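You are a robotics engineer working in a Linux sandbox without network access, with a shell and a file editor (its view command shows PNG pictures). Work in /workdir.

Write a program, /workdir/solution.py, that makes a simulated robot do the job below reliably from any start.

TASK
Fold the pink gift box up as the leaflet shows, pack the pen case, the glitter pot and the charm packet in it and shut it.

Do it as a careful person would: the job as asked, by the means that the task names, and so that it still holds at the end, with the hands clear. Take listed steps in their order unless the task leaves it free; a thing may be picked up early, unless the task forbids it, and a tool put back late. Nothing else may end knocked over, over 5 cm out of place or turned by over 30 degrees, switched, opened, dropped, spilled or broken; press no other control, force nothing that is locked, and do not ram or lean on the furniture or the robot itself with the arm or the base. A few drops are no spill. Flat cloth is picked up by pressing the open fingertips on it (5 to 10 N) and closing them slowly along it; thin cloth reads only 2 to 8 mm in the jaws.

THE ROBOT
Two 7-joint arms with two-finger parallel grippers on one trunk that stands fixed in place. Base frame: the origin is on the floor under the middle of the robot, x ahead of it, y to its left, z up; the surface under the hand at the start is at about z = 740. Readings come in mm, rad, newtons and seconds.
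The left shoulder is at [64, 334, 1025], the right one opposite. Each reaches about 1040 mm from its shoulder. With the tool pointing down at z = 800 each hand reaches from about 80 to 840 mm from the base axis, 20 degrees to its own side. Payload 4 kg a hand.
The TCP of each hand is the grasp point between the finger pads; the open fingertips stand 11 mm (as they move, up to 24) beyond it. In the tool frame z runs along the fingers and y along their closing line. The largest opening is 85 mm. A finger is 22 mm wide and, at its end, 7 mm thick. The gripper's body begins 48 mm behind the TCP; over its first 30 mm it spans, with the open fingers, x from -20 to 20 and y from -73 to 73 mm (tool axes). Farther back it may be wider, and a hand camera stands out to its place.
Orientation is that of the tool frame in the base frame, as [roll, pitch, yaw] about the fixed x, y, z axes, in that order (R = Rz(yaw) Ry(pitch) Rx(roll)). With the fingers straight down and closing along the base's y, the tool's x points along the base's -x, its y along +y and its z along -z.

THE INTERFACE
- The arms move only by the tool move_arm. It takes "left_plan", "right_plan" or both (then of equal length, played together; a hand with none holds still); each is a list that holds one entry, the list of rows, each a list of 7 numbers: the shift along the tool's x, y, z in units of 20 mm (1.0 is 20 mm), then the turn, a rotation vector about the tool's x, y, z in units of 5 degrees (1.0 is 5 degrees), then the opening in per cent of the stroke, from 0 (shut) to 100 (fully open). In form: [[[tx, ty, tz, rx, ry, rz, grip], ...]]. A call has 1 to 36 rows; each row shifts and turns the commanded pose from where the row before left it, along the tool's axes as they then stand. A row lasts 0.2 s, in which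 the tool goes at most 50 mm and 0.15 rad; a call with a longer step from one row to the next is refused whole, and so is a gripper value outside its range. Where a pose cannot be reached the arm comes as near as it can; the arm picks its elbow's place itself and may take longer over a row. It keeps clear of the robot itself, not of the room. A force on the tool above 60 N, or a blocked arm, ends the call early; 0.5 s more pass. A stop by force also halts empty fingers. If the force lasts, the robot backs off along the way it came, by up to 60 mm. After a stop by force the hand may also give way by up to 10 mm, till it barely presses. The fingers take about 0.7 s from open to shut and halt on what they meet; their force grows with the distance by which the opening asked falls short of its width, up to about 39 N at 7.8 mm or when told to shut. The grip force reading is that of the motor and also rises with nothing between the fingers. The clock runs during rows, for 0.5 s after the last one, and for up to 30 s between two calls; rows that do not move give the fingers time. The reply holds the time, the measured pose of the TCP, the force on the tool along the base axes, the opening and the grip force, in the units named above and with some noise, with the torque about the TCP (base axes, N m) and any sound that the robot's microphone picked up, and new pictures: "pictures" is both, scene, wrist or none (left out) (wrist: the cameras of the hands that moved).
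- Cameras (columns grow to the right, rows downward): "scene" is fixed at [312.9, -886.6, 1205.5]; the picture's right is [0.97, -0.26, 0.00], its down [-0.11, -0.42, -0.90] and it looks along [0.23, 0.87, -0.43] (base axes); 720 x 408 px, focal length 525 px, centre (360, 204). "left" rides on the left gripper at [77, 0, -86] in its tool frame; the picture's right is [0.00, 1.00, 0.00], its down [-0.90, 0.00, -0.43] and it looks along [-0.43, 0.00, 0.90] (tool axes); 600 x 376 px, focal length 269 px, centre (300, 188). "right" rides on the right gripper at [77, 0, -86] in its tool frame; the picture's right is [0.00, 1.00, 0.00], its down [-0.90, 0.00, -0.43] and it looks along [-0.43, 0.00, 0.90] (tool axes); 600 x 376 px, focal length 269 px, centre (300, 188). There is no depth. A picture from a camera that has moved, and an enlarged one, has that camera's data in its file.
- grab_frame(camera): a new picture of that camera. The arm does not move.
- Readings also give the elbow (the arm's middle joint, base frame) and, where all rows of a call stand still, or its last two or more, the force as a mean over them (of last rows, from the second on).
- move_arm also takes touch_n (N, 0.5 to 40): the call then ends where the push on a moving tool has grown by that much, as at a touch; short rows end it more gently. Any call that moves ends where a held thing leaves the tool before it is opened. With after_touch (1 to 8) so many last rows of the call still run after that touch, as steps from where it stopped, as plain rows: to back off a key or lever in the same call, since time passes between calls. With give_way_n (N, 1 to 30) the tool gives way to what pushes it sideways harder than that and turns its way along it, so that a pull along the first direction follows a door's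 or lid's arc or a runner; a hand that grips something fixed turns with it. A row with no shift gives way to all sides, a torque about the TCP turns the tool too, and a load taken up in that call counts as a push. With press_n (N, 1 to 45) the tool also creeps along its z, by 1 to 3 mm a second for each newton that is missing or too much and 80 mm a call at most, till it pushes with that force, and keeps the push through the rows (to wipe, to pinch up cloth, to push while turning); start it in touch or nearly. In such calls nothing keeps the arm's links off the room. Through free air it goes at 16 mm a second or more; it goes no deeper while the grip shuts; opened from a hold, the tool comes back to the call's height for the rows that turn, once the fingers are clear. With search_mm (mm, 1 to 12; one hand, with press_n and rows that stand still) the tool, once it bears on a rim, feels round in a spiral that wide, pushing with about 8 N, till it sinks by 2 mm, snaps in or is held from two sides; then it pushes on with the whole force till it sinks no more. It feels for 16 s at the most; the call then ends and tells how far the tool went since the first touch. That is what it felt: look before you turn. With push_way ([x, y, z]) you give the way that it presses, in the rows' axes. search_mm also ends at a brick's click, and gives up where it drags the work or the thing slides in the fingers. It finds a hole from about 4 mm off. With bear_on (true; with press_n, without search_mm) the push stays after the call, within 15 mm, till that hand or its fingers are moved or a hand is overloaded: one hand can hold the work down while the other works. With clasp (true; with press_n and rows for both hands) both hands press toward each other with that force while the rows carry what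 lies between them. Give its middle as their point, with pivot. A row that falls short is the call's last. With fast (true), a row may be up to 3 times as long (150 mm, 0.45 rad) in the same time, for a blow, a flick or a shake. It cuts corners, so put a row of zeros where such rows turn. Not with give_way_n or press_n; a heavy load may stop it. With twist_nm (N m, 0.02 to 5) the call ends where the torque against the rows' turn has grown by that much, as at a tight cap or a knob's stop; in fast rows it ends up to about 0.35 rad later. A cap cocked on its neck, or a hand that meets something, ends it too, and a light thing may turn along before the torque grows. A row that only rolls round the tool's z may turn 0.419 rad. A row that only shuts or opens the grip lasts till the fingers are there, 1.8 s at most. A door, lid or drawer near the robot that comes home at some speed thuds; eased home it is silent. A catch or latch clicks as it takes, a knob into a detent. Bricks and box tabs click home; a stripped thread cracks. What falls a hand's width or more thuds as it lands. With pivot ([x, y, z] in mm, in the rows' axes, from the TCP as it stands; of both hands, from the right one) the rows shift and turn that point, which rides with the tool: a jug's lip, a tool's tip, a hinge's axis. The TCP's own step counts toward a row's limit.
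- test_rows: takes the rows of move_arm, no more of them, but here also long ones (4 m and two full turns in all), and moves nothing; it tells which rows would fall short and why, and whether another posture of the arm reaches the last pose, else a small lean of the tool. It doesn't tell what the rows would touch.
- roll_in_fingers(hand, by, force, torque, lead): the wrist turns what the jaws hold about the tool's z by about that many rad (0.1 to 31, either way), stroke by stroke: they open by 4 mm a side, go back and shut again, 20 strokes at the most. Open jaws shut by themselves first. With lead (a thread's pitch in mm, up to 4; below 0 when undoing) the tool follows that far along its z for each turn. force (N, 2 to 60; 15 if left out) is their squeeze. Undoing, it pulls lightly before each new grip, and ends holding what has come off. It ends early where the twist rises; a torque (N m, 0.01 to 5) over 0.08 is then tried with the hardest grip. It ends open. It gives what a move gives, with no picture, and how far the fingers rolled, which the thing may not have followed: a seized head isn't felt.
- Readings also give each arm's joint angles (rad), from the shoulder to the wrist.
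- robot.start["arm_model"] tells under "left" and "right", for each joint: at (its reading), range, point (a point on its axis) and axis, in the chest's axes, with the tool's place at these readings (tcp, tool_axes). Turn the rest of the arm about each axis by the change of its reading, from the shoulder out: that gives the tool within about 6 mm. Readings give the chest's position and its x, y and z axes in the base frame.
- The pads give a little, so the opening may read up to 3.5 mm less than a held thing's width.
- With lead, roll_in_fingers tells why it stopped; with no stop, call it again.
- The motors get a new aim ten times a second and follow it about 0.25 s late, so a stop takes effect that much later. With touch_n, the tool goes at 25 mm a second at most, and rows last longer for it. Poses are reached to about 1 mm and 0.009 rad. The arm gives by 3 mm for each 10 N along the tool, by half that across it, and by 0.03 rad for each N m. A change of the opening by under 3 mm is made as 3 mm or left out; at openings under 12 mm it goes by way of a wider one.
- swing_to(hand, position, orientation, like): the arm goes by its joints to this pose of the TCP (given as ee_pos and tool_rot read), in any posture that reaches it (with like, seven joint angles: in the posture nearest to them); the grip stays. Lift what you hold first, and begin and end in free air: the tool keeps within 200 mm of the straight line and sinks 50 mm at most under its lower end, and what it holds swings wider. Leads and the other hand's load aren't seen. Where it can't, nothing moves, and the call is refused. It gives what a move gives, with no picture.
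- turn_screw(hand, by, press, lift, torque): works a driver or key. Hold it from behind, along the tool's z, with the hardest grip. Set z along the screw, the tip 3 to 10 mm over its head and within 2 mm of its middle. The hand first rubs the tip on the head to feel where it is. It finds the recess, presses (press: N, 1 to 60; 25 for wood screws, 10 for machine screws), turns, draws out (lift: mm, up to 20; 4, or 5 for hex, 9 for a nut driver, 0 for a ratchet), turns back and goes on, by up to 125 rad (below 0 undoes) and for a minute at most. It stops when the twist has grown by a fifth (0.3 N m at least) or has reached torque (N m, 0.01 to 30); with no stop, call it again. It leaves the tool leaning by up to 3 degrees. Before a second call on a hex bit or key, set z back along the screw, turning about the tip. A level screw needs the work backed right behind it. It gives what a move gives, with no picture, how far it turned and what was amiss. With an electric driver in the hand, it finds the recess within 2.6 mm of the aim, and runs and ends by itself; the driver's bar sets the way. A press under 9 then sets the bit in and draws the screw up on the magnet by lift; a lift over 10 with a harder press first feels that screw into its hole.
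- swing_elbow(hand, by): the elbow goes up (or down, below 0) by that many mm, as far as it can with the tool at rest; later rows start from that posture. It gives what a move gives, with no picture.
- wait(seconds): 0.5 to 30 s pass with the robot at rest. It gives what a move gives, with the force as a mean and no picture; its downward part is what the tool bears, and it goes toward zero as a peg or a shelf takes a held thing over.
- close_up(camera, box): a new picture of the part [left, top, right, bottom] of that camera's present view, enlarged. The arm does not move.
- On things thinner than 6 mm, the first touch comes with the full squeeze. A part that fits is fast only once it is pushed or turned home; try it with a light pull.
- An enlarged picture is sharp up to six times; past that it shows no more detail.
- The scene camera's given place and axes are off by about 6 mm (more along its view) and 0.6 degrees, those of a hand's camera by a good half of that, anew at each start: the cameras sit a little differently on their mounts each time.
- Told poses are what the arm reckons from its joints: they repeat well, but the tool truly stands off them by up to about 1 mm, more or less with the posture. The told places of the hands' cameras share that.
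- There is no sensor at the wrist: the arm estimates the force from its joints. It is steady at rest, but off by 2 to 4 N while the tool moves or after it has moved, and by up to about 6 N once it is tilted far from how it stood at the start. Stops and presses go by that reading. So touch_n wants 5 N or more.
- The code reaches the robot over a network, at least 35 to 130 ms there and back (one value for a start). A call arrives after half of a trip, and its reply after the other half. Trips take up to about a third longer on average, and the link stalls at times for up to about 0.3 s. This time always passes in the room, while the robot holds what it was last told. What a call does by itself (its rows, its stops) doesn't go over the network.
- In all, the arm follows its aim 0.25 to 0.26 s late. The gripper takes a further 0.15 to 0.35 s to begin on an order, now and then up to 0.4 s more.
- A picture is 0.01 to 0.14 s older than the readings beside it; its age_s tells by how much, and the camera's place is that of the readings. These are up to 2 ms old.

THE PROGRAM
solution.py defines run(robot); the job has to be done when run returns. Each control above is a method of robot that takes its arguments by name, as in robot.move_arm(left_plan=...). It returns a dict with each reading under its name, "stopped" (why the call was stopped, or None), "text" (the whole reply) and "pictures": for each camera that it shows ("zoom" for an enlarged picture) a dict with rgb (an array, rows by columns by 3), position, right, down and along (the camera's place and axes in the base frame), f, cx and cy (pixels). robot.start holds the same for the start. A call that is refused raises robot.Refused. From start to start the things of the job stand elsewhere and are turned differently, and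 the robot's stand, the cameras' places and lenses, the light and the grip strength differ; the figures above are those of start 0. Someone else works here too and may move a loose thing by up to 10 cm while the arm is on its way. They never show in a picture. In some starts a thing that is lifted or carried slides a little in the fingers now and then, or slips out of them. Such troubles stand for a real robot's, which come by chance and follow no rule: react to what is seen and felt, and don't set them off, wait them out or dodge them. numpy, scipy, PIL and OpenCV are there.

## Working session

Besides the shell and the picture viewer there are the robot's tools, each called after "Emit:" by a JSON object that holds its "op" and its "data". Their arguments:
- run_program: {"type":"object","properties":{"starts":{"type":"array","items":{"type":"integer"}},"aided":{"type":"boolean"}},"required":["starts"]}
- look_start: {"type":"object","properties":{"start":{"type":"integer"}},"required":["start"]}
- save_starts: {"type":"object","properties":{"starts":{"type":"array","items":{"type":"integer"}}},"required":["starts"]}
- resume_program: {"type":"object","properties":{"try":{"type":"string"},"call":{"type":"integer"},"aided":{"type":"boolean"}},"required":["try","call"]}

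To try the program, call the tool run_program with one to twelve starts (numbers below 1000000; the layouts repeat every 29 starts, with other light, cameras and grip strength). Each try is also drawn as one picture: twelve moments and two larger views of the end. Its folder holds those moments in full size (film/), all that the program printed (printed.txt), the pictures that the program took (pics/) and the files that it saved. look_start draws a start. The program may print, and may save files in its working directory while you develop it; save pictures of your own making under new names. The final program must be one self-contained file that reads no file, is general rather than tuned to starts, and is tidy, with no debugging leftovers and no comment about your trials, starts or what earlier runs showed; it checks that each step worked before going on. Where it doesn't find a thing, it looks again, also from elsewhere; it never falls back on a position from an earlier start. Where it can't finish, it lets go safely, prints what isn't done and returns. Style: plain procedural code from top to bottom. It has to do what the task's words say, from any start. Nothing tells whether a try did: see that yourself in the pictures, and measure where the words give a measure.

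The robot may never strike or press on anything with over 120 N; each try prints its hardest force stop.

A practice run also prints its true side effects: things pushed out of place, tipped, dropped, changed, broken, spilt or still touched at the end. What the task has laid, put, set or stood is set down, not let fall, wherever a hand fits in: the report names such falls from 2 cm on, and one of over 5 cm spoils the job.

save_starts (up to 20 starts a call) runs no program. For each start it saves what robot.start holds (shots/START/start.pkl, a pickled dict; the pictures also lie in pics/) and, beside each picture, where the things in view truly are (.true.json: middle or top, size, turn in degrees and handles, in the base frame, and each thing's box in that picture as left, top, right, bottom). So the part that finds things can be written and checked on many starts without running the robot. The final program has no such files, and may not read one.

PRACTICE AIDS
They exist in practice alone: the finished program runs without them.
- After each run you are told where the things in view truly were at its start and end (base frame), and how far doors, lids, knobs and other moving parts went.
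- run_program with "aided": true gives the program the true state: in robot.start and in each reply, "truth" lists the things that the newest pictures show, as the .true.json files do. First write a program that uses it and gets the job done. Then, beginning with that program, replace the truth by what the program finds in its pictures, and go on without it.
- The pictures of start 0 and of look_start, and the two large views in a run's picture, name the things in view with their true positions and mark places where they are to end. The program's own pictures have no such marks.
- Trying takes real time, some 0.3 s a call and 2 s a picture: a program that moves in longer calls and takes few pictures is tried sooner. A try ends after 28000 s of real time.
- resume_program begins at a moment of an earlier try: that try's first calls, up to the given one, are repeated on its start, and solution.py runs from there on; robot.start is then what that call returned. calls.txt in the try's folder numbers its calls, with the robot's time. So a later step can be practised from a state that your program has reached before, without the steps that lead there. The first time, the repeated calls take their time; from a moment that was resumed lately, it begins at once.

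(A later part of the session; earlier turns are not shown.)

```bash
cd /workdir && cat src/p4.py
```

```text
# ---------------------------------------------------------------- finding things and setting them out

def go_over(hand, x, y, height, camera):
    """Bring a hand over a place given in the base frame, its camera toward that heading."""
    travel(hand, tip(local(box, [x, y, TABLE + height]), tool(heading(camera - box["yaw"]))))


def survey():
    """Find the blank, and from its outline in several pictures how the hand cameras really sit."""
    pictures = robot.start["pictures"]
    first = [make_view(pictures["scene"])] + [make_view(pictures[NAME[hand]], hand) for hand in BOTH]
    scan_box(first, 260, np.arange(-72, 73, 6) - box["yaw"])
    for _ in range(3):
        go_to_look(BOTH, 60)
        views = take_views(BOTH)
        scan_box(views, 150, range(-40, 41, 4))
        for hand in BOTH:
            go_over(hand, box["x"] - 30, box["y"] + hand * 190, 260, 0)
        views += take_views(BOTH)
        if fit_box(views, calibrate=True):
            return views
    raise Trouble("the flat box is not to be found")


def find_item(name, views):
    """Note the item's place, from the given pictures or else from new ones around the box."""
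    near = items.get(name, {"x": box["x"], "y": box["y"], "yaw": 0.0})
    found = spot_item(name, near, 550, views)
    side = LEFT if near["y"] > box["y"] else RIGHT
    lookouts = [(hand, x, box["y"] + hand * y, hand * camera) for hand in (side, -side)
                for x, y, camera in ((400, 280, 0), (520, 250, 0), (470, 260, -60), (330, 330, 20), (480, 380, -30))]
    for hand, x, y, camera in [(side, near["x"] - 20, near["y"], 0)] * (name in items) + lookouts:
        if not found:
            if np.linalg.norm(aim[-hand][0][:2] - [x, y]) < 280:
                go_to_look([-hand], 0, 300)
            go_over(hand, x, y, 250, camera)
            found = spot_item(name, {**near, "x": x, "y": y}, 400, take_views([hand]))
    if not found:
        raise Trouble(f"the {name} is not to be found")
    items[name] = found


def room(point, but=None):
    """How far a point of the base frame lies beside the nearest item."""
    return min(np.linalg.norm(np.maximum(np.abs(local(state, point)) - ITEMS[name][1].max(axis=0), 0)[:2])
               for name, state in items.items() if name != but)


def clear_lane():
    """The y nearest to the box's at which the fingers have room on both sides of the blank."""
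    sides = np.concatenate([place(state, ITEMS[name][1])[:, 1] for name, state in items.items()])
    low = max(sides[sides < box["y"]], default=-np.inf) + 195
    high = min(sides[sides > box["y"]], default=np.inf) - 195
    return np.clip(box["y"], low, high) if low < high else (low + high) / 2


def carry_poses(hand):
    """The hand's poses while it takes the box along to its home."""
    position, axes, width = aim[hand]
    count = int(np.hypot(home["x"] - box["x"], home["y"] - box["y"]) / 8 + abs(box["yaw"]) / 2) + 2
    stages = np.linspace(*([state[key] for key in home] for state in (box, home)), count + 1)[1:]
    return [(place(stage, local(box, position)), turn(Z, stage["yaw"] - box["yaw"]) @ axes, width)
            for stage in (dict(zip(home, values)) for values in stages)]


def at_home(slack):
    return all(abs(box[key] - home[key]) < slack * most for key, most in (("x", 10), ("y", 15), ("yaw", 4)))


def slide_blank():
    """Take the flat blank lightly by its side edges and slide it home."""
    u = max(range(-50, 51, 10), key=lambda u: min(50, *(room(place(box, [u, s * 158, 0])) for s in BOTH)) + u / 20)
    for hand in BOTH:
        travel(hand, tip([u, hand * 156, 130], tool(U)))
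    expected = place(box, [100, 0, 0])
    if not fit_box(take_views(BOTH)) or np.linalg.norm(place(box, [100, 0, 0]) - expected) > 15:
        raise Trouble("the blank has been moved")
    move_hands({hand: [tip([u, hand * 156, 50], tool(U))] for hand in BOTH})
    move_hands({hand: [tip([u, hand * 156, 6], tool(U))] for hand in BOTH}, touch_n=10)
    move_hands({hand: [tip([u, hand * v, -1], tool(U)) for v in (156, 144)] for hand in BOTH}, step=4, still=1)
    move_hands({hand: carry_poses(hand) for hand in BOTH}, still=1)
    box.update(home)
    move_hands({hand: [shifted(hand, hand * 10 * V), shifted(hand, [0, hand * 10, 30])] for hand in BOTH}, step=8)


def slide_by_wall(hand, u, v, axes):
    """Pinch an upright wall at (u, v) and slide the box home by it."""
    travel(hand, tip([u, v, 130], axes, width=30))
    move(hand, [tip([u, v, 30], axes, width=30)], touch_n=10)
    move(hand, [shifted(hand, width=0)], still=3)
    if opening(hand) < 1:
        raise Trouble("the wall is not in the fingers")
    move(hand, carry_poses(hand), still=1)
    move(hand, [shifted(hand, width=30)], still=3)
    box.update(home)


def bring_home(slack=1.0):
    """Slide the box to its home, in the way that its state allows, unless it lies near enough."""
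    if at_home(slack):
        return True
    if reading["clicks"] >= 2:
        slide_by_wall(-near_hand(), -73, 0, outward(-near_hand()))
    elif box.get("right side", 0.0) >= 75:
        slide_by_wall(RIGHT, 0, -91.6, tool(U))
    else:
        slide_blank()
    look(BOTH, 80)
    return at_home(slack)


# ---------------------------------------------------------------- folding

def near_hand():
    """The hand on whose side the box lies: it has the reach for the far end, the other for the near end."""
    return LEFT if box["y"] > 0 else RIGHT


def finger_at(crease, way, axes, out, up):
    """The pose with the fingers' side facing a crease, `out` from it along `way`, and their end `up` high."""
    return against(crease + out * way + (up + 7 * abs(axes[2, 1])) * Z, -way, axes)


def bite(hand, crease, way, length, axes):
    """Push the fingertips on a flat panel's edge hard enough to lift it by friction; gives the overlap."""
    come_down(hand, *(finger_at(crease, way, axes, length + 6, up) for up in (60, 8)))
    rest, depth = force(hand), 7.0
    move(hand, [finger_at(crease, way, axes, out, -1.5) for out in (length + 6, length - depth)], step=4, still=2)
    for _ in range(4):
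        felt = force(hand) - rest
        missing = 15 - (felt @ way - 0.4 * max(felt[2], 0))
        if missing < 2:
            break
        depth += np.clip(0.6 * missing, 2, 5)
        move(hand, [finger_at(crease, way, axes, length - depth, -1.5)], step=3, still=2)
    return depth


def bend_up(hand, name, along, length, axes, top, dwell):
    """Lift a panel by its edge, bend it to `top` and keep it there, so that the crease takes a set."""
    _, point, way, _ = PANELS[name]
    crease = np.array([*point, 0.0]) + along

    def swept(radius, angle, beside=0.0):
        return finger_at(crease, way, axes, radius * cos(angle) + beside * sin(angle),
                         radius * sin(angle) + beside * (1 - cos(angle)))

    if box.get(name, 0.0) < 20:
        depth = bite(hand, crease, way, length, axes)
        move(hand, [swept(length - depth, angle) for angle in np.linspace(0, 45, 13)], step=10)
        move(hand, [finger_at(crease, way, axes, length + 4, up) for up in (0.7 * (length - depth), 1)], step=8)
    else:
        come_down(hand, *(finger_at(crease, way, axes, length + 6, up) for up in (60, 2)))
    move(hand, [swept(length - 10, angle) for angle in np.linspace(2, 90, 16)], step=6)
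    over = [swept(length - 10, angle, CARD / 2) for angle in np.linspace(92, top, 2 + int((top - 92) / 9))]
    move(hand, over, step=12)
    wait(dwell)
    move(hand, over[::-1] + [finger_at(crease, way, axes, 28, up) for up in (length - 5, 70)], step=15)


def bend_ear(hand, end, top):
    """Sweep the front (-1) or back (+1) ear of the hand's upright side inward."""
    def swept(angle, radius=40, up=14):
        return tip([end * (73.2 + radius * cos(angle)), hand * (91.6 - radius * sin(angle)), up], outward(hand))

    come_down(hand, swept(-75, 48, 74), swept(-75, 48))
    move(hand, [swept(angle) for angle in np.linspace(-60, top, 16)], step=15)
    wait(7)
    move(hand, [swept(angle) for angle in np.linspace(top - 15, 45, 6)] + [swept(45, up=74)], step=20)


def fold_side(hand):
    """Stand one side up and turn its two ears in, while the other hand holds the base."""
    side, front_ear, back_ear = (f"{NAME[hand]} {part}" for part in ("side", "front ear", "back ear"))
    ear_angles = range(-60, 96, 5)
    hold(-hand, [0, -hand * 25, CARD], outward(-hand, 20), 38, 0)
    if box.get(side, 0.0) < 75:
        doubts.extend([{side: range(0, 111, 4)}, {front_ear: ear_angles}, {back_ear: ear_angles}])
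        travel(hand, tip([0, hand * 150, 130], outward(hand)))
        bend_up(hand, side, 0 * U, 48, outward(hand), 175, 12)
        box.update({side: 88.0, front_ear: -40.0, back_ear: -40.0})
    for ear, end, top in ((front_ear, -1, 140), (back_ear, 1, 138)):
        look_at_held(hand, 0)
        if box[side] >= 75 and box[ear] < 82:
            doubts.append({ear: ear_angles})
            travel(hand, tip([0, hand * 150, 130], outward(hand)))
            bend_ear(hand, end, top)
            box[ear] = 92.0
    finish_holding(hand, 0)
    return box[side] >= 75 and box[front_ear] >= 82 and box[back_ear] >= 82


def raise_front(hand, v):
    """Lift the front wall by the inner wall's edge till it stands and the inner wall points inward."""
    crease, axes = np.array([-76.7, v, 0.0]), tool(U)

    def arc(angles, radii):
        return [finger_at(crease, -U, axes, radius * cos(angle), radius * sin(angle))
                for angle, radius in np.broadcast(angles, radii)]

    travel(hand, tip([-185, v, 130], axes))
    extent = -np.vstack(box_solids(box))[:, 0].min()
    if extent < 135:
        come_down(hand, *(finger_at(crease, -U, axes, 70, up) for up in (60, 3)))
        move(hand, arc(np.linspace(5, 88, 15), 40), step=8)
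        wait(6)
        move(hand, [finger_at(crease, -U, axes, 4, 64)], step=10)
        return
    if box.get("wall top", 0.0) < 15:
        depth = bite(hand, crease, -U, 100.3, axes)
        move(hand, arc(np.r_[0:30:2, 30:59:4], 100.3 - depth), step=12)
        box.update({"front wall": 5.0, "wall top": 24.0})
        move(hand, [finger_at(crease, -U, axes, 108, up) for up in (60, 110)], step=15)
        locate_box(take_views([hand]))
    # The fingers start anew well below the edge, so that they cannot slip off it.
    angles = np.linspace(3, 114, 32)
    move(hand, [finger_at(crease, -U, axes, 108, up) for up in (60, 5)], touch_n=10)
    move(hand, arc(angles, np.interp(angles, [3, 22, 51], [94, 78, 68])), step=10)


def roll_inner_wall(hand, v):
    """Roll the inner wall down with one open finger, then pinch both walls so that the tabs pass."""
    def inner_pad(u, up, width):
        return tip([u, v, up], outward(hand), y=hand * width / 2, width=width)

    def rolled(angle, radius):
        u, up = -69.9 + radius * cos(angle) + 1.4 * sin(angle), 48.2 - radius * sin(angle) + 1.4 * cos(angle)
        return inner_pad(u, up, u + 84)

    move(hand, [tip([-32, v, 58], tool(U))], step=6)
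    move(hand, [tip([-32, v, 58], tool(heading(hand * angle))) for angle in np.linspace(0, 90, 13)])
    move(hand, [inner_pad(-32, 58, width) for width in np.linspace(7, 56, 8)], still=2)
    move(hand, [inner_pad(-32, 54, 54)] + [rolled(angle, 37.5) for angle in np.linspace(0, 50, 11)], still=1)
    move(hand, [rolled(angle, radius) for angle, radius in np.linspace([53, 39], [66, 42], 6)], still=2)
    for u, width in ((-68, 19), (-71, 10), (-73, 0)):
        move(hand, [(tip([u, v, 9], outward(hand), width=15)[0], outward(hand), width)], step=3, still=3)
    if opening(hand) < 5:
        raise Trouble("the front wall is not in the fingers")


def press_tabs(hand, push):
    """Press on the front wall's top with that force, to drive the tabs into their slots."""
    def over(up):
        return against([-73, hand * 60, up], -Z, outward(hand, 25))

    move(hand, [over(75), over(60)], still=3)
    rest = force(hand)
    for up in range(47, 26, -3):
        move(hand, [over(up)], step=3, still=2)
        if force(hand)[2] - rest[2] > push:
            break
    wait(3)
    move(hand, [over(75)], step=15)


def fold_front():
    """Stand the front wall up and roll the inner wall over the ears till both tabs click home."""
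    hand = -near_hand()
    hold(-hand, [35, -hand * 25, CARD], outward(-hand, 25), 38, -40)
    try:
        raise_front(hand, hand * 25)
    finally:
        doubts.append({"front wall": (0, 12, 50, 90), "wall top": (0, 35, 60, 90), "inner wall": (0, 30, 60, 90)})
    roll_inner_wall(hand, hand * 25)
    ease_off(-hand)
    move(-hand, [shifted(-hand, 68 * Z)])
    for width in (9.3, 8.2, 10.4, 7.5, 11.2):
        # A loose pinch of the right width keeps the tabs over their slots and lets them slide.
        move(hand, [shifted(hand, width=width)], still=4)
        press_tabs(-hand, 36)
        if reading["clicks"] >= 2:
            break
        move(hand, [shifted(hand, width=0)], still=6)
    move(hand, [shifted(hand, width=16)], still=3)
    if reading["clicks"] >= 2:
        press_tabs(-hand, 42)
    move(hand, [shifted(hand, width=34)], still=3)
    move(hand, [shifted(hand, 70 * Z)], step=10)
    box.update({"front wall": 90.0, "wall top": 90.0, "inner wall": 90.0})
    move(-hand, [shifted(-hand, [0, -hand * 70, 55])])
    look(BOTH, 0)
    return reading["clicks"] >= 2 and box["front wall"] >= 75


def set_crease(hand, name, along, length, axes, way_in, top, dwell, least):
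    """Bend a panel of the held lid, further each time, till it rests at the `least` angle or more."""
    for _ in range(3):
        if box.get(name, 0.0) >= least:
            break
        if box.get(name, 0.0) > 20:
            top = min(top + 1.6 * (least + 3 - box[name]), 176)
        doubts.append({name: range(0, 111, 3)})
        travel(hand, tip(way_in[0], axes))
        move(hand, [tip(point, axes) for point in way_in[1:]])
        bend_up(hand, name, along, length, axes, top, dwell)
        move(hand, [tip(point, axes) for point in way_in[::-1]])
        box[name] = least + 4.0
        look_at_held(hand, 170)
    return box[name] >= least


def fold_lid_panels(hand, with_flap):
    """Crease the hand's wing of the lid till it stands, and perhaps the flap, which is left springy."""
    wing = f"{NAME[hand]} lid wing"
    hold(-hand, [190, -hand * 25, CARD], outward(-hand, 20), 40, 170)
    way_in = [(210, hand * 145, 130), (210, hand * 145, 70)]
    done = set_crease(hand, wing, 210 * U, 40.3, outward(hand), way_in, 162, 10, 86)
    if with_flap:
        way_in = [(260, hand * 170, 130), (320, hand * 170, 70)]
        done &= set_crease(hand, "lid flap", hand * 20 * V, 39.5, tool(U, hand * V, 10), way_in, 100, 5, 50)
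    doubts.append({wing: range(0, 111, 3)})
    finish_holding(hand, 130)
    return done and box[wing] >= 86


def on_wing(hand, lean, angle, slope, width=0.0):
    """The pose with the fingers astride the hand's wing, for the back wall's angle and the lid's slope."""
    point = [76.5 + 48 * cos(angle) + 70 * cos(slope) - 32 * sin(slope), hand * 86.7,
             1.4 + 48 * sin(angle) + 70 * sin(slope) + 32 * cos(slope)]
    return place(box, point), tool(U, U, lean - slope), width


def lift_lid():
    """Lift the lid by a wing, which breaks the crease of the back wall and spares the lid's own."""
    angle = box.get("back wall", 0.0)
    stages = np.linspace([angle, angle + box.get("lid", 0.0)], [78, 65.5], 21)
    hand, lean = min(((hand, lean) for hand in BOTH for lean in (4, 14, 24)),
                     key=lambda way: max(posture(way[0], on_wing(*way, *stage))[1] for stage in stages[::20]))
    hold(-hand, [-10, -hand * 30, CARD], outward(-hand, 20), 25, 120)
    doubts.append({"back wall": range(0, 70, 3), "lid": range(0, 60, 10)})
    travel(hand, tip([160, hand * 86.7, 130], tool(U), width=45))
    position, axes, _ = on_wing(hand, lean, *stages[0])
    come_down(hand, (position - 55 * axes[:, 2], axes, 45), (position, axes, 45))
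    move(hand, [shifted(hand, width=0)], still=3)
    if opening(hand) < 1:
        raise Trouble("the wing is not in the fingers")
    move(hand, [on_wing(hand, lean, *stage) for stage in stages[1:]], step=15)
    wait(6)
    move(hand, [shifted(hand, width=45)], still=4)
    move(hand, [shifted(hand, [-15, 0, 60]), (place(box, [120, hand * 150, 230]), tool(U), 45)])
    box.update({"back wall": 26.0, "lid": 0.0})
    finish_holding(hand, 100)
    return box["back wall"] >= 14


def behind_lid(hand, u, v, angle):
    """The pose with the fingers' side at (u, v), as high as the lid's far part when it stands at that angle."""
    return tip([u, v, max(190 * sin(angle) - 25, 10)], tool(U, hand * V, 10), x=-11)


def lid_arc(hand, start, end):
    return [behind_lid(hand, 76.5 + 190 * cos(angle), 0, angle)
            for angle in np.linspace(start, end, 2 + int(abs(end - start) / 6))]


def push_lid_up(hand, top):
    """Bring the fingers in from the side, behind the lid and its flap, and push the lid up to that angle."""
    start = box["back wall"]
    behind = np.vstack(box_solids({**box, "lid flap": 45}))[:, 0].max() + 21
    travel(hand, behind_lid(hand, 220, hand * 190, 90))
    move(hand, [behind_lid(hand, behind, hand * 170, start)])
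    come_down(hand, behind_lid(hand, behind, hand * 100, start), behind_lid(hand, behind, 0, start))
    move(hand, lid_arc(hand, start + 3, top), step=15)


def hold_rim(hand):
    """Hold the box by the front wall's outer rim, where the hand is out of the lid's way."""
    hold(hand, [-81, 0, 47], tool(-U, -U, 20), 22, 80)


def stand_back_wall():
    """Push the lid and the back wall past upright, so that they stay raised by themselves."""
    hand = near_hand()
    hold_rim(-hand)
    doubts.append({"back wall": range(0, 100, 2)})
    push_lid_up(hand, 98)
    wait(8)
    move(hand, lid_arc(hand, 90, 40), step=30)
    move(hand, [behind_lid(hand, 250, v, 42) for v in (0, hand * 170)] + [behind_lid(hand, 220, hand * 190, 90)])
    box["back wall"] = 44.0
    finish_holding(hand, 80)
    return box["back wall"] >= 30


# ---------------------------------------------------------------- packing

def grip_turn(name, hand):
    """The heading for the camera and the lean toward it with which the hand best takes the item."""
    state = items[name]
    length, width, _ = ITEMS[name][1].max(axis=0)
    between = 15 if len(ITEMS[name][1]) > 8 else 180 if length > width else 90
    turns = (state["yaw"] + np.arange(0, 360, between) + 180) % 360 - 180
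    ease = -hand * 60 if length > width else 0

    def awkwardness(choice):
        camera, lean = choice
        centre = place(state, [0, 0, 4])
        fingers = [centre + side * (width + 16) * heading(camera + 90) for side in BOTH]
        walls = [abs(np.max(np.abs(local(box, finger))[:2] - [74, 92])) - 4 for finger in fingers]
        space = min(*walls, *(room(finger, name) for finger in fingers))
        way = heading(camera - box["yaw"])
        strain = posture(hand, tip(local(box, centre), tool(way, way, lean)))[1]
        return max(22 - space, 0) + abs(camera - ease) / 30 + abs(lean) / 5 + 200 * strain

    return min(((camera, lean) for camera in turns if abs(camera - ease) <= 100 for lean in (0, 18, -18)),
               key=awkwardness)


def gripping(point, camera, lean, width):
    """The pose with the fingers' lowest corner as high as the point, and their middle over it."""
    way = heading(camera - box["yaw"])
    return tip(point + 11 * abs(sin(lean)) * Z, tool(way, way, lean), width=width)


def pick(name, hand):
    """Look at the item from close by and grip it. Gives the tool's lean."""
    width = 2 * ITEMS[name][1][:, 1].max()

    def over(height, gap):
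        return gripping(local(box, place(items[name], height * Z)), camera, lean, gap)

    for _ in range(4):
        camera, lean = grip_turn(name, hand)
        travel(hand, over(150, STROKE))
        views = take_views([hand])
        move(hand, [over(65, STROKE)], still=1)
        views += take_views([hand])
        found = spot_item(name, items[name], 80, views)
        if found and np.hypot(found["x"] - items[name]["x"], found["y"] - items[name]["y"]) < 12:
            break
        move(hand, [over(200, STROKE)], still=1)
        find_item(name, take_views([hand]))
    else:
        raise Trouble(f"the {name} does not keep its place")
    if len(ITEMS[name][1]) == 8:
        camera += (found["yaw"] - camera + 45) % 90 - 45
    items[name] = found
    move(hand, [over(60, width + 22), over(34, width + 22)], still=2)
    move(hand, [over(5, width + 22)], touch_n=10)
    move(hand, [(*over(5, width)[:2], width - 8)], still=4)
    if abs(opening(hand) - width + 2) > 5:
        raise Trouble(f"the {name} is not in the fingers")
    return lean


def holds(hand):
    return opening(hand) > aim[hand][2] + 2.5


def set_down(hand, pose):
    """Lower what is held till it bears, and let go of it there, unless it met something higher up."""
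    try:
        move(hand, [pose], touch_n=8)
    except Trouble:
        if aim[hand][0][2] - pose[0][2] > 14:
            raise
    move(hand, [shifted(hand, width=pose[2] + 17)], still=4)
    move(hand, [shifted(hand, 70 * Z)], step=15)


def carry_in(name, hand, lean):
    """Carry the gripped item in from the side, past the lid's wing, and set it on the box's floor.

    Where that fails, it is put back."""
    length, half_width, _ = ITEMS[name][1].max(axis=0)
    camera = -hand * 90 * (length > half_width)
    origin = aim[hand]

    def at(u, v, height):
        return *gripping(np.array([u, v, 5 + height]), box["yaw"] + camera, lean, 2 * half_width)[:2], origin[2]

    u, v, _ = local(box, place(items[name], [0, 0, 0]))
    way = [shifted(hand, 62 * Z)]
    if abs(v) > 90:
        way += [shifted(hand, [0, hand * max(190 - abs(v), 0), 62]), at(20, hand * 190, 62)]
    try:
        move(hand, way, step=25, still=1)
        look([-hand], 0, 200)
        way.append(at(*SPOTS[name], 62))
        move(hand, way[-1:], step=25, still=1)
        if not holds(hand):
            raise Trouble(f"the {name} has slipped from the fingers")
        set_down(hand, at(*SPOTS[name], CARD - 1.5))
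    except Trouble:
        if holds(hand):
            move(hand, way[::-1], step=25)
            set_down(hand, origin)
        raise
    x, y, _ = place(box, [*SPOTS[name], 0])
    items[name] = {"x": x, "y": y, "yaw": box["yaw"] + camera}


def lies_packed(name):
    """Whether the item lies within the box's walls and leaves room for the lid's wings."""
    corners = local(box, place(items[name], ITEMS[name][1]))
    return np.all(np.abs(corners[:, :2] - [1, 0]) < [73, 83.5])


def pack(name):
    """Put one item at its place on the box's floor, and see that it lies there."""
    hand = LEFT if items[name]["y"] > box["y"] else RIGHT
    go_to_look([-hand], 0, 200)
    carry_in(name, hand, pick(name, hand))
    views = take_views([hand])
    rise(hand, 200)
    views += take_views([hand])
    if not locate_box(views[1:] + take_views([-hand])):
        look(BOTH, 0)
    find_item(name, views)
    return lies_packed(name)


# ---------------------------------------------------------------- shutting

def on_lid(hand, slope):
    """The pose with the shut fingertips on the lid's outside when it has that slope, the back wall upright."""
    share = np.clip((slope - 95) / 30, 0, 1)
    point = [76.5 + 108 * cos(slope) + 1.4 * sin(slope), 0, 49.4 + 108 * sin(slope) - 1.4 * cos(slope)]
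    axes = tool(heading(hand * 90 * share), (1 - share) * hand * V + share * U, 10 + 16 * share)
    return against(point, np.array([-sin(slope), 0, cos(slope)]), axes)


def astride_hinge(hand, slope, u, width=72):
    """The pose with one open finger on the lid at that slope and the other at u, behind the back wall."""
    lean = min(26, 188 - slope)
    reach = width + 7 * (slope + lean < 180)
    up = 49.4 - (1.4 + reach * sin(180 - slope - lean) - (u - 76.5) * sin(slope)) / cos(slope)
    return tip([u, 0, up], tool(hand * V, U, lean), y=hand * width / 2, width=width)


def on_flap(lid, flap):
    """The pose with the fingertips on the flap's outside, for these slopes of the lid and of the flap."""
    point = [76.5 + 143 * cos(lid) + 26 * cos(flap) + 1.4 * sin(flap), 0,
             49.4 + 143 * sin(lid) + 26 * sin(flap) - 1.4 * cos(flap)]
    return tip(point, tool(-U, -U, 12), x=-11)


def shut_lid():
    """Swing the lid over with one hand, tuck its flap behind the front wall with the other, press it home."""
    rear = near_hand()
    front = -rear
    go_to_look(BOTH, 80)
    hold_rim(front)
    axes = tool(-U, -U, 12)
    doubts.extend([{"back wall": range(10, 91, 10), "lid": range(0, 97, 6)}, {"lid flap": range(48, 91, 6)}])
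    push_lid_up(rear, 89)
    move(rear, [on_lid(rear, slope) for slope in np.linspace(95, 128, 14)], step=15, still=1)
    move(rear, [astride_hinge(rear, 128, 19 + 0.9 * width, width) for width in range(8, 73, 8)], still=2)
    move(rear, [astride_hinge(rear, slope, 84) for slope in np.linspace(130, 141, 6)], step=10, still=1)
    ease_off(front)
    move(front, [shifted(front, [-22, 0, 3]), tip([-108, 0, 105], axes, x=-11)], step=10)
    move(rear, [astride_hinge(rear, slope, 84) for slope in np.linspace(143, 160, 9)], step=6)
    move(rear, [astride_hinge(rear, 160, 79)], step=3, still=1)
    move(front, [on_flap(160, slope) for slope in np.linspace(195, 268, 20)], step=10, still=1)
    move_hands({front: [on_flap(slope, 268 + 0.6 * (slope - 160)) for slope in np.linspace(161, 166, 6)],
                rear: [astride_hinge(rear, slope, 79) for slope in np.linspace(161, 166, 6)]}, still=1)
    move(front, [tip([-66, 0, 50], axes, x=-11)], step=3, still=1)
    move(rear, [astride_hinge(rear, slope, 79) for slope in np.linspace(167, 174, 8)], still=1)
    move(front, [tip([-71, 0, 50], axes, x=-11)], step=3, still=1)
    move(rear, [astride_hinge(rear, slope, 79) for slope in np.linspace(175, 182, 8)], still=1)
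    move(front, [shifted(front, [-4, 0, 20]), against([-52, 0, 70], -Z, axes)], step=10)
    move(front, [against([-52, 0, 49], -Z, axes)], step=3, still=2)
    wait(8)
    move(rear, [shifted(rear, shift) for shift in ([10, 0, 8], [45, 0, 20], [45, 0, 100])], step=10)
    move(front, [against([-52, 0, 60], -Z, axes), against([-90, 0, 130], -Z, axes)], step=8)
    box.update({"back wall": 90.0, "lid": 90.0, "lid flap": 88.0})
    look(BOTH, 0)
    return box["back wall"] + box["lid"] >= 174
```

```bash
cd /workdir && cat src/p5.py; cat dev/mk.sh dev/ed.py dev/res.py dev/lg.sh; ls dev
```

```text
# ---------------------------------------------------------------- the job

def attempt(what, step, *arguments):
    """Do a step, and do it again from a fresh look until its own check passes."""
    for _ in range(4):
        try:
            if step is not bring_home:
                bring_home(slack=2.5)
            if step(*arguments):
                return
            print(f"{what}: not right yet")
        except Trouble as trouble:
            print(f"{what}: {trouble}")
            clear_hands()
            look(BOTH, 60)
    raise Trouble(f"could not {what}")


def clear_hands():
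    """Let go with both hands and lift them, as far as that can be done."""
    for hand in BOTH:
        try:
            let_go(hand)
            rise(hand, 200)
        except Trouble as trouble:
            print(f"the {NAME[hand]} hand could not be lifted clear: {trouble}")


def run(the_robot):
    global robot
    robot = the_robot
    note(robot.start)
    aim.update({hand: measured(hand) for hand in BOTH})
    try:
        views = survey()
        edge = table_edge(views)
        for name in ITEMS:
            find_item(name, views[2:])
        farthest = place(box, np.vstack(box_solids(box)))[:, 0].max()
        home.update(x=max(min(445, farthest - 310), edge + 195), y=clear_lane(), yaw=0.0)
        attempt("set the blank square", bring_home)
        for hand in (RIGHT, LEFT):
            attempt(f"fold the {NAME[hand]} side and its ears", fold_side, hand)
        attempt("fold the front wall", fold_front)
        home.update(x=max(min(415, farthest - 340), edge + 80))
        attempt("draw the box nearer", bring_home)
        hand = near_hand()
        attempt("crease one wing of the lid", fold_lid_panels, -hand, False)
        attempt("crease the other wing and the flap", fold_lid_panels, hand, True)
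        attempt("lift the lid", lift_lid)
        attempt("stand the back wall up", stand_back_wall)
        for name in ITEMS:
            attempt(f"pack the {name}", pack, name)
        attempt("set the box square", bring_home)
        attempt("shut the lid", shut_lid)
    except Trouble as trouble:
        print(f"Not done: {trouble}")
        clear_hands()
cd /workdir; cat src/p[1-9].py > final.py
if [ "$1" = final ]; then cp final.py solution.py; else cat final.py dev/truth.py dev/hooks.py $@ > solution.py; fi
python3 -c "import ast;ast.parse(open('solution.py').read())"
def sub(f,a,b):
    s=open(f).read(); assert s.count(a)==1,(f,a,s.count(a)); open(f,'w').write(s.replace(a,b))
def block(f,start,end,new):
    s=open(f).read(); a=s.index(start); b=s.index(end,a+1) if end else len(s); open(f,'w').write(s[:a]+new+s[b:])
p1,p2,p3,p4,p5=[f'/workdir/src/p{i}.py' for i in range(1,6)]
# ---- resume helper
def restore(the_robot,run,n=None,step=None):
    global robot
    robot=the_robot
    first=_pk.load(open('/workdir/shots/12/start.pkl','rb'))
    for k in('arm_model','chest position','chest axes'):
        if k not in robot.start: robot.start[k]=first[k]
    note(robot.start)
    d=_pk.load(open(f'/workdir/runs/{run}/'+(f'v{n:03d}.pkl' if n else f'state_{step}.pkl'),'rb'))
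    box.clear(); box.update(d['box']); mount.update(d['mount']); items.update(d.get('items',{}))
    for h in BOTH: aim[h]=(*measured(h)[:2],max(0,round(opening(h)-0.3)) if opening(h)>3 else 0.0)
    home.update(d.get('home',{})); felt.update({h:force(h) for h in BOTH})
    if 'aim' in d: aim.update(d['aim']); doubts.extend(d['doubts']); reading['clicks']=d['clicks']
def guarded(f,*a):
    try: print('RESULT',f(*a))
    except Trouble as t: print('TROUBLE',t); _snap('trouble'); clear_hands()
# lg.sh run-prefix [grep pattern]
for d in /workdir/runs/$1*; do echo "#### $(basename $d)"; if [ -n "$2" ]; then grep -E "$2" $d/log.txt; else cat $d/log.txt; fi | cut -c1-200; done
bad.py
chain.py
col.py
dry.py
e1.py
e10.py
e11.py
e12.py
e13.py
e14.py
e15.py
e16.py
e17.py
e18.py
e2.py
e3.py
e4.py
e5.py
e6.py
e7.py
e8.py
e9.py
ed.py
hooks.py
item.py
last.sh
lg.sh
lib0.py
lib1.py
lib2.py
mk.sh
mont.py
off.py
pcost.py
rect.py
reg.py
res.py
t.py
top.py
truth.py
x1.py
x2.py
z.sh
```

```bash
cd /workdir && cat src/p2.py; cat dev/hooks.py dev/truth.py
```

```text
# ---------------------------------------------------------------- seeing

def true_colours(rgb):
    """The picture with its grain smoothed, most in the dark, and the tinted black level taken off."""
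    sharp, smooth = (cv2.GaussianBlur(rgb.astype(np.float32), (0, 0), blur) for blur in (0.7, 2.0))
    black = np.float32(np.percentile(smooth, 0.5, axis=(0, 1)))
    dark = (smooth - black).max(axis=2, keepdims=True) < 25
    return np.maximum(np.where(dark, smooth, sharp) - black, 0) * 255 / (255 - black)


def make_view(picture, hand=None):
    """A picture's camera data, and which of its pixels have which of the job's colours.

    Its "evidence" is positive on the thing sought, at first the box, and negative on the ground."""
    view = {
        "hand": hand,
        "mount": mount.get(hand, np.zeros(6)),
        "position": np.array(picture["position"]),
        "axes": np.array([picture["right"], picture["down"], picture["along"]]),
        "f": picture["f"],
        "centre": np.array([picture["cx"], picture["cy"]]) - 0.5,
        "size": picture["rgb"].shape[:2],
    }
    rgb = true_colours(picture["rgb"])
    if hand:
        rgb[silhouette(view, finger_solids(hand)) > 0] = 0
    red, green, blue = cv2.split(rgb)
    r = (red - green) / (red + green + 20)
    b = (blue - green) / (blue + green + 20)
    lit = rgb.max(axis=2) > 28
    table = lit & (r > -0.17) & (r < -0.005) & (b > -0.28) & (b < 0.02)
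    bluish = np.median((b - r)[table]) + 0.08 if table.any() else 0.1
    teal = (r < -0.2) & (b > 0.7 * r) | (green > 100) & (r < -0.04) & (b - r > bluish)
    table &= ~teal
    pink = (r > np.where(lit, 0.018, 0.12)) & (b > -0.05 - 0.3 * r) & (b < 0.5 * r + 0.02)
    return {
        **view,
        "lit": lit,
        "tint": np.dstack([r, b]),
        "colour": rgb - rgb.mean(axis=2, keepdims=True),
        "table": table,
        "pink": pink,
        "evidence": pink.astype(np.float32) - table,
        "teal": teal,
        "purple": (r > 0.015) & (b > np.where(green > 100, 0.05, 0.2)) & (b > 0.9 * r),
        "yellow": lit & (r > -0.005) & (b < -0.06 - 0.8 * r),
    }


def finger_solids(hand):
    """The corners of the hand's finger pads, which mirror the colours around them."""
    position, axes, _ = measured(hand)
    gap = opening(hand)
    pad = prism(strip(-12, 12, 6), 45) + (fingertip_depth(gap) - 45) * Z
    return [position + (pad + side * (gap / 2 + 5) * V) @ axes.T for side in BOTH]


def project(view, points):
    axes = Rotation.from_rotvec(view["mount"][3:], degrees=True).as_matrix() @ view["axes"]
    seen = (points - view["position"]) @ axes.T - view["mount"][:3]
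    return view["centre"] + view["f"] * seen[..., :2] / np.maximum(seen[..., 2:], 20.0)


def sample(image, pixels):
    """The image's values at rows of pixel positions; zero outside it."""
    return cv2.remap(image.astype(np.float32), np.float32(pixels), None, cv2.INTER_LINEAR)


def silhouette(view, solids):
    mask = np.zeros(view["size"], np.uint8)
    for solid in solids:
        hull = cv2.convexHull(np.int32(np.round(16 * project(view, solid))))
        cv2.fillConvexPoly(mask, hull, 1, shift=4)
    return mask


def outline_points(view, solids):
    """Points along the solids' joint outline, as blends of their corners, and the outward normals."""
    corners = project(view, np.vstack(solids))
    blends, normals, first = [], [], 0
    for solid in solids:
        own = corners[first:first + len(solid)]
        hull = first + cv2.convexHull(np.float32(own), returnPoints=False).ravel()
        for i, j in zip(hull, np.roll(hull, -1)):
            edge = corners[j] - corners[i]
            count = min(int(np.linalg.norm(edge) / 3 + 0.5), 100)
            for share in (np.arange(count) + 0.5) / max(count, 1):
                blend = np.zeros(len(corners))
                blend[[i, j]] = 1 - share, share
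                blends.append(blend)
                normals.append(unit(np.array([edge[1], -edge[0]])))
        first += len(solid)
    blends, normals = np.reshape(blends, (-1, len(corners))), np.reshape(normals, (-1, 2))
    if len(blends):
        beside = [blends @ corners + offset * normals for offset in (2.5, 5, 8)]
        free = sample(1 - silhouette(view, solids), beside).min(axis=0) > 0.9
        blends, normals = blends[free], normals[free]
    return blends, normals


def match_edges(view, solids, reach):
    """Seek the picture's edge within `reach` pixels of each outline point.

    Gives the points that found one, their normals, the edges' places along those normals, and
    how many points the picture bears out and contradicts where they lie now."""
    blends, normals = outline_points(view, solids)
    if not len(blends):
        return blends, normals, np.zeros(0), 0, 0
    pixels = blends @ project(view, np.vstack(solids))

    def across(image, offsets):
        return sample(view[image], pixels[:, None] + np.atleast_2d(offsets)[..., None] * normals[:, None])

    offsets = np.arange(-reach - 3, reach + 3.1, 0.5)
    profile = across("evidence", offsets)
    sums = np.cumsum(profile, axis=1)
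    inside = (sums[:, 5:-7] + profile[:, :-12] - sums[:, :-12]) / 6
    outside = (sums[:, 12:] - sums[:, 6:-6]) / 6
    offsets = offsets[6:-6]
    strength = np.where((inside > 0.2) & (outside < -0.5), inside - outside - 0.02 * np.abs(offsets), -9)
    found = strength.max(axis=1) > -9
    edges = offsets[strength.argmax(axis=1)]

    # The edge lies where the colour has changed halfway.
    colours = across("colour", edges[:, None] + np.arange(-4.75, 5, 0.5))
    colours -= colours[:, -3:].mean(axis=1, keepdims=True)
    change = colours[:, :3].mean(axis=1, keepdims=True)
    shares = np.sum(colours * change, axis=2) / (np.sum(change ** 2, axis=2) + 1e-6)
    edges += np.clip(0.5 * np.clip(shares, 0, 1).sum(axis=1) - 5, -2.5, 2.5)

    within, beyond = across("evidence", [-3.5, 3.5]).T
    goes_on = (beyond > 0.6) & (np.abs(np.diff(across("tint", [-3.5, 3.5]), axis=1)).sum(axis=(1, 2)) < 0.04)
    agreed, denied = np.sum((within > 0.2) & (beyond < -0.5)), np.sum((within < -0.5) | goes_on)
    return blends[found], normals[found], ((pixels * normals).sum(axis=1) + edges)[found], agreed, denied


def fit(state, spreads, shape, views, calibrate=False):
    """Adjust the state's entries named in `spreads` till the shape's outline lies on the pictures'.

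    With `calibrate`, the hand cameras' mounts are adjusted as well. Gives the new state, the
    views, and each view's counts of outline points borne out and contradicted."""
    def unpack(x):
        trial = {**state, **{key: state[key] + spreads[key] * x[i] for i, key in enumerate(spreads)}}
        mounts = dict(zip(BOTH, x[len(spreads):].reshape(-1, 6) * [3.0, 3.0, 6.0, 0.4, 0.4, 0.4]))
        seen = [{**view, "mount": mounts.get(view["hand"], view["mount"])} for view in views]
        return trial, seen, [place(trial, solid) for solid in shape(trial)]

    def misfit(x):
        _, seen, solids = unpack(x)
        corners = np.vstack(solids)
        gaps = [((blends @ project(view, corners)) * normals).sum(axis=1) - targets
                for view, (blends, normals, targets, _, _) in zip(seen, matches)]
        return np.concatenate([0.6 * np.arcsinh(np.concatenate(gaps) / 0.7), x])

    x = np.zeros(len(spreads) + 12 * calibrate)
    for reach in (14, 8, 4, 3):
        _, seen, solids = unpack(x)
        matches = [match_edges(view, solids, reach) for view in seen]
        x = least_squares(misfit, x, max_nfev=12).x
    return *unpack(x)[:2], np.array([match[3:] for match in matches])


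def scan(state, layers, reach, pitch, turns):
    """The place, on a grid around the state's, at which the layers' points gather the most evidence.

    A layer is a view, a map of it and points in the thing's own frame."""
    steps = np.arange(-reach, reach + 1, pitch)
    shifts = np.array([[(dx, dy, 0.0)] for dx in steps for dy in steps])
    best, best_score = state, -np.inf
    for yaw in state["yaw"] + np.array(turns, float):
        scores = sum(sample(image, project(view, place({**state, "yaw": yaw}, points) + shifts)).mean(axis=1)
                     for view, image, points in layers)
        if scores.max() > best_score:
            dx, dy, _ = shifts[scores.argmax(), 0]
            best, best_score = {**state, "x": state["x"] + dx, "y": state["y"] + dy, "yaw": yaw}, scores.max()
    return best


def scan_box(views, reach, turns):
    points = np.vstack([mix * solid[:len(solid) // 2] + (1 - mix) * solid.mean(axis=0)
                        for solid in box_solids(box) for mix in (0.4, 0.85)])
    box.update(scan(box, [(view, view["evidence"], points) for view in views], reach, 10, turns))


def scan_creases(views, ranges):
    """Set the named creases to those of their angles at which the box covers the pictures' pink best."""
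    def score(angles):
        solids = [place(box, solid) for solid in box_solids({**box, **dict(zip(ranges, angles))})]
        cover = sum(np.sum(view["evidence"][silhouette(view, solids) > 0]) for view in views)
        return cover - 0.5 * sum(abs(angle - box.get(name, 0.0)) for name, angle in zip(ranges, angles))

    box.update(zip(ranges, map(float, max(itertools.product(*ranges.values()), key=score))))


def fit_box(views, calibrate=False):
    """Refine the box's place and its bent creases; tells whether the pictures bear the result out."""
    spreads = {"x": 20.0, "y": 20.0, "yaw": 10.0, **{name: 3.0 for name in PANELS if box.get(name)}}
    state, views, counts = fit(box, spreads, box_solids, views, calibrate)
    agreed, denied = counts.T
    if agreed.sum() < 50 or np.any(denied > 0.25 * agreed + 10):
        return False
    box.update(state)
    for view in views:
        mount[view["hand"]][:] = view["mount"]
    return True


def locate_box(views):
    """Find the box where it was, or else near by, and the creases in doubt; tells whether that worked."""
    before = dict(box)
    for searches in (0, 2):
        for _ in range(max(searches, 1)):
            if searches:
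                scan_box(views, 120, range(-40, 41, 4))
            for ranges in doubts:
                scan_creases(views, ranges)
        if fit_box(views):
            doubts.clear()
            felt.update({hand: force(hand) for hand in BOTH})
            return True
        box.clear()
        box.update(before)
    return False


def item_view(view, colour):
    """The view with evidence for a small thing, which may lie on the table or in the box.

    Labels and glare leave parts of such a thing without its colour, so those count a little."""
    covered = silhouette(view, [place(box, solid) for solid in box_solids(box)])
    margin = np.ones((9, 9))
    card, redness = view["pink"] & (cv2.dilate(covered, margin) > 0), view["tint"][..., 0]
    if card.any():
        card &= redness > 0.45 * np.median(redness[card])
    ground = card | view["table"] & (cv2.erode(covered, margin) == 0)
    evidence = np.select([view[colour], ground, ~view["lit"]], [1.0, -1.0, -0.55], 0.4)
    rival = np.any([view[other] for other, _ in ITEMS.values() if other != colour], axis=0)
    return {**view, "ground": ground, "rival": rival, "evidence": evidence.astype(np.float32)}


def item_likeness(name, state, views):
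    """How well the pictures show a thing of the item's colour and size lying free here; 0 if they don't."""
    colour, corners = ITEMS[name]
    counts = np.zeros(8)
    for view in views:
        inside, near, far = (silhouette(view, [place(state, corners + np.sign(corners) * [grown, grown, 0])]) > 0
                             for grown in (0, 5, 16))
        around = far & ~near
        counts += [np.sum(inside & mask) for mask in (True, view[colour], view["rival"], view["evidence"] > 0)] \
            + [np.sum(around & mask) for mask in (True, view[colour], view["ground"], view["evidence"] < 0)]
    area, coloured, rival, filled, border, spilt, ground, free = counts
    if coloured > max(0.05 * area, rival, 6 * spilt) and filled > 0.55 * area and min(free, 2 * ground) > 0.65 * border:
        return filled / area + ground / border - 3 * spilt / coloured
    return 0.0


def patches(view, colour, largest):
    """The area and the place on the table of each patch of that colour, up to the largest area."""
    _, _, stats, centres = cv2.connectedComponentsWithStats(view[colour].astype(np.uint8))
    rays = np.c_[(centres - view["centre"]) / view["f"], np.ones(len(centres))] @ view["axes"]
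    depths = (TABLE + 15 - view["position"][2]) / np.minimum(rays[:, 2], -0.05)
    areas = stats[:, cv2.CC_STAT_AREA] * (depths / view["f"]) ** 2 / np.maximum(-rays[:, 2], 0.05)
    places = view["position"] + depths[:, None] * rays
    return [(area, x, y) for area, (x, y, _) in zip(areas[1:], places[1:]) if 60 < area < largest]


def spot_item(name, near, reach, views):
    """The item's place within `reach` of a given one, or None if the pictures don't show it."""
    colour, corners = ITEMS[name]
    length, width, height = corners.max(axis=0)
    is_round = len(corners) > 8
    rim = np.array([heading(angle) for angle in range(0, 360, 15)])
    if not is_round:
        rim /= np.abs(rim).max(axis=1, keepdims=True)
    inside = np.vstack([rim * [length - inset, width - inset, 0] + height * Z for inset in (2.5, 9)])
    around = rim * [length + 9, width + 9, 0] + height / 2 * Z
    views = [item_view(view, colour) for view in views]
    layers = [(view, view["evidence"] - 1.4 * view["rival"], inside) for view in views]
    layers += [(view, view["ground"], around) for view in views]
    turns = [0] if is_round else range(-90, 90, 5) if length > width else range(-45, 45, 9)
    spreads = {"x": 10.0, "y": 10.0} if is_round else {"x": 10.0, "y": 10.0, "yaw": 8.0}
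    candidates = [(area, x, y) for view in views for area, x, y in patches(view, colour, 12 * length * width)
                  if np.hypot(x - near["x"], y - near["y"]) < reach]
    best, best_likeness = None, 0.0
    for _, x, y in sorted(candidates, reverse=True)[:8]:
        state = scan({**near, "x": x, "y": y}, layers, length, 4, turns)
        state = fit(state, spreads, lambda _: [corners], views)[0]
        likeness = item_likeness(name, state, views)
        if likeness > best_likeness:
            best, best_likeness = state, likeness
    return best


def table_edge(views):
    """The x of the table's front edge before the box."""
    ahead = box["x"] - np.arange(100.0, 400.0, 2.0)
    lanes = np.array([[(x, box["y"] + dy, TABLE) for x in ahead] for dy in range(-200, 201, 20)])
    green = np.max([sample(view["table"], project(view, lanes)) for view in views], axis=0) > 0.5
    green = cv2.erode(green.astype(np.uint8), np.ones((1, 5)))
    ends = [ahead[np.flatnonzero(lane)[-1]] - 4 for lane in green if lane.any()]
    if len(ends) < 5:
        raise Trouble("the table's edge is not to be seen")
    return np.median(ends)



# ======== dev hooks
import pickle as _pk, time as _tm
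np.set_printoptions(precision=1,suppress=True,linewidth=200)
_T={}; _N=[0]; _K={}
import builtins as _b
def print(*a):
    with open('log.txt','a') as f: _b.print(*a,file=f)
def _truth(r):
    for e in r.get('truth',[]) or []: _T[e['name'].replace('pink gift box ','')]=e
_note=note
def note(reply):
    _truth(reply); _note(reply)
    for l in reply['text'].split('\n'):
        if l.startswith('heard') or 'held thing' in l or 'reach' in l or 'short' in l: print('   TEXT',l[:200])
def take_views(hands):
    out=[]
    for hand in hands:
        r=robot.grab_frame(camera=NAME[hand]); _truth(r); out.append(make_view(r['pictures'][NAME[hand]],hand)); out[-1]['pic']={**r['pictures'][NAME[hand]],'tool':measured(hand),'w':opening(hand)}
    return out
def _save(kind,views,**k):
    _N[0]+=1
    _pk.dump(dict(kind=kind,pics=[({**v['pic'],'rgb':cv2.imencode('.png',v['pic']['rgb'])[1]},v['hand']) for v in views if 'pic' in v],box=dict(box),mount={h:m.copy() for h,m in mount.items()},T=dict(_T),**k),open(f'v{_N[0]:03d}.pkl','wb'))
_short=lambda k:''.join(w[0] for w in k.split()).upper() if ' ' in k else k
_fit_box=fit_box
def fit_box(views,calibrate=False):
    _save('box',views,calibrate=calibrate); ok=_fit_box(views,calibrate); tb=true_box(_T) if _T else None
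    s=f"  v{_N[0]} t={reading['t']:.0f} n={len(views)} {'ok' if ok else 'BAD'} ({box['x']:.0f},{box['y']:.0f},{box['yaw']:.1f})"
    if tb:
        s+=' err '+str(np.array([box[k]-tb[k] for k in('x','y','yaw')]))
    for k in PANELS:
        now=(box.get(k,0),tb.get(k,0) if tb else 0)
        if max(abs(np.array(now)-_K.get(k,(0,0))))>2.5: s+=f" {_short(k)}={now[0]:.0f}"+(f"/{now[1]:.0f}" if tb else ''); _K[k]=now
    print(s)
    if calibrate: print('   mount',mount[1].round(2).tolist(),mount[-1].round(2).tolist())
    return ok
_spot=spot_item
def spot_item(name,near,reach,views):
    _save('item',views,name=name,near=near,reach=reach); r=_spot(name,near,reach,views)
    s=f"  v{_N[0]} {name} "+(f"({r['x']:.0f},{r['y']:.0f},{r['yaw']:.0f})" if r else 'NONE')
    if r and name in _T: t=_T[name]; s+=f" err {r['x']-t['centre'][0]:.1f} {r['y']-t['centre'][1]:.1f} {(r['yaw']-t['yaw']+45)%90-45:.1f} z={t['centre'][2]:.0f} tilt={t['tilt']}"
    print(s); return r
def _wrap(n,show=False):
    f=globals()[n]
    def g(*a,**k):
        r=f(*a,**k)
        if show: print(f'   {n} ->',np.round(r,1))
        else: print(f"   {n} done t={reading['t']:.0f}",_angles(),'w',opening(1),opening(-1))
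        return r
    globals()[n]=g
_A={}
def _angles():
    ch={_short(k):e['now'] for k,e in _T.items() if 'now' in e and abs(e['now']-_A.get(_short(k),0))>2}; _A.update(ch); return ch
for n in('bite','table_edge','clear_lane'): _wrap(n,True)
for n in('raise_front','roll_inner_wall','press_tabs'): _wrap(n)
_ch=clear_hands
def clear_hands():
    _snap('trouble'); _ch()
_attempt=attempt
def attempt(what,step,*a):
    _pk.dump(dict(aim=aim,box=box,home=home,mount=mount,items=items,doubts=doubts,t=reading['t'],clicks=reading.get('clicks',0)),open(f"state_{what.replace(' ','_')}.pkl",'wb'))
    print('==',what,f"t={reading['t']:.1f}",[round(float(x)) if not isinstance(x,str) else x for x in a]); _attempt(what,step,*a)
# scene snapshots and true state during chosen steps
_W=[None,0]
def _snap(tag):
    r=robot.grab_frame(camera='scene'); p=r['pictures']['scene']; T={}
    for e in r.get('truth',[]) or []: T[e['name'].replace('pink gift box ','')]=e
    _T.update(T); _W[1]+=1
    c=project(make_view(p),place(box,[[20,0,70]]))[0].astype(int); im=np.pad(p['rgb'],((150,150),(150,150),(0,0)))[c[1]+150-85:c[1]+150+65,c[0]+150-110:c[0]+150+110]
    cv2.imwrite(f's{_W[1]:02d}.png',cv2.resize(im[...,::-1],None,fx=1.8,fy=1.8,interpolation=cv2.INTER_CUBIC))
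    b=T.get('pink gift box'); pos=(*(local(box,b['centre'])[:2]).round(0),round(b['yaw']+90-box['yaw'])) if b else ''
    print(f"   s{_W[1]} {tag} t={reading['t']:.0f}",*pos,_angles(),'F',force(1).round(0),force(-1).round(0),'w',*[f"{opening(h):.1f}/{reading[NAME[h]+'_grip_force']:.0f}" for h in BOTH if aim[h][2]<80 and opening(h)>1])
import sys as _sys
_mh=move_hands
def move_hands(paths,**k):
    f=_sys._getframe(1)
    if f.f_code.co_name=='move': f=f.f_back
    try: _mh(paths,**k)
    finally:
        if f.f_code.co_name in _SNAP: _snap(f'{f.f_code.co_name}:{f.f_lineno-f.f_code.co_firstlineno}')
_SNAP=()
_pick=pick
def pick(name,hand):
    r=_pick(name,hand); print('   gripped',name,round(opening(hand),1),'lean',r); return r
def true_box(T):
    ref={'left side':(0,91.6),'right side':(0,-91.6),'front wall':(-76.7,0),'back wall':(76.5,0)}
    A=[ref[k] for k in ref if k in T]; B=[T[k]['pivot'][:2] for k in ref if k in T]
    if 'pink gift box' not in T: return None
    b=T['pink gift box']; A.append((0,0)); B.append(b['centre'][:2])
    if 'lid' in T and 'back wall' in T: A.append((76.5+48.1*np.cos(np.radians(T['back wall']['now'])),0)); B.append(T['lid']['pivot'][:2])
    if 'lid flap' in T and abs(T.get('lid',{}).get('now',9))<3 and abs(T.get('back wall',{}).get('now',9))<3: A.append((267.5,0)); B.append(T['lid flap']['pivot'][:2])
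    A=np.array(A,float); B=np.array(B,float); a=A-A.mean(0); c=B-B.mean(0)
    yaw=np.arctan2(np.sum(a[:,0]*c[:,1]-a[:,1]*c[:,0]),np.sum(a*c)) if len(A)>2 else np.radians(b['yaw']+90)
    R=np.array([[np.cos(yaw),-np.sin(yaw)],[np.sin(yaw),np.cos(yaw)]]); o=B.mean(0)-R@A.mean(0)
    return {'x':o[0],'y':o[1],'yaw':np.degrees(yaw),**{k:T[k]['now'] for k in PANELS if k in T}}
```

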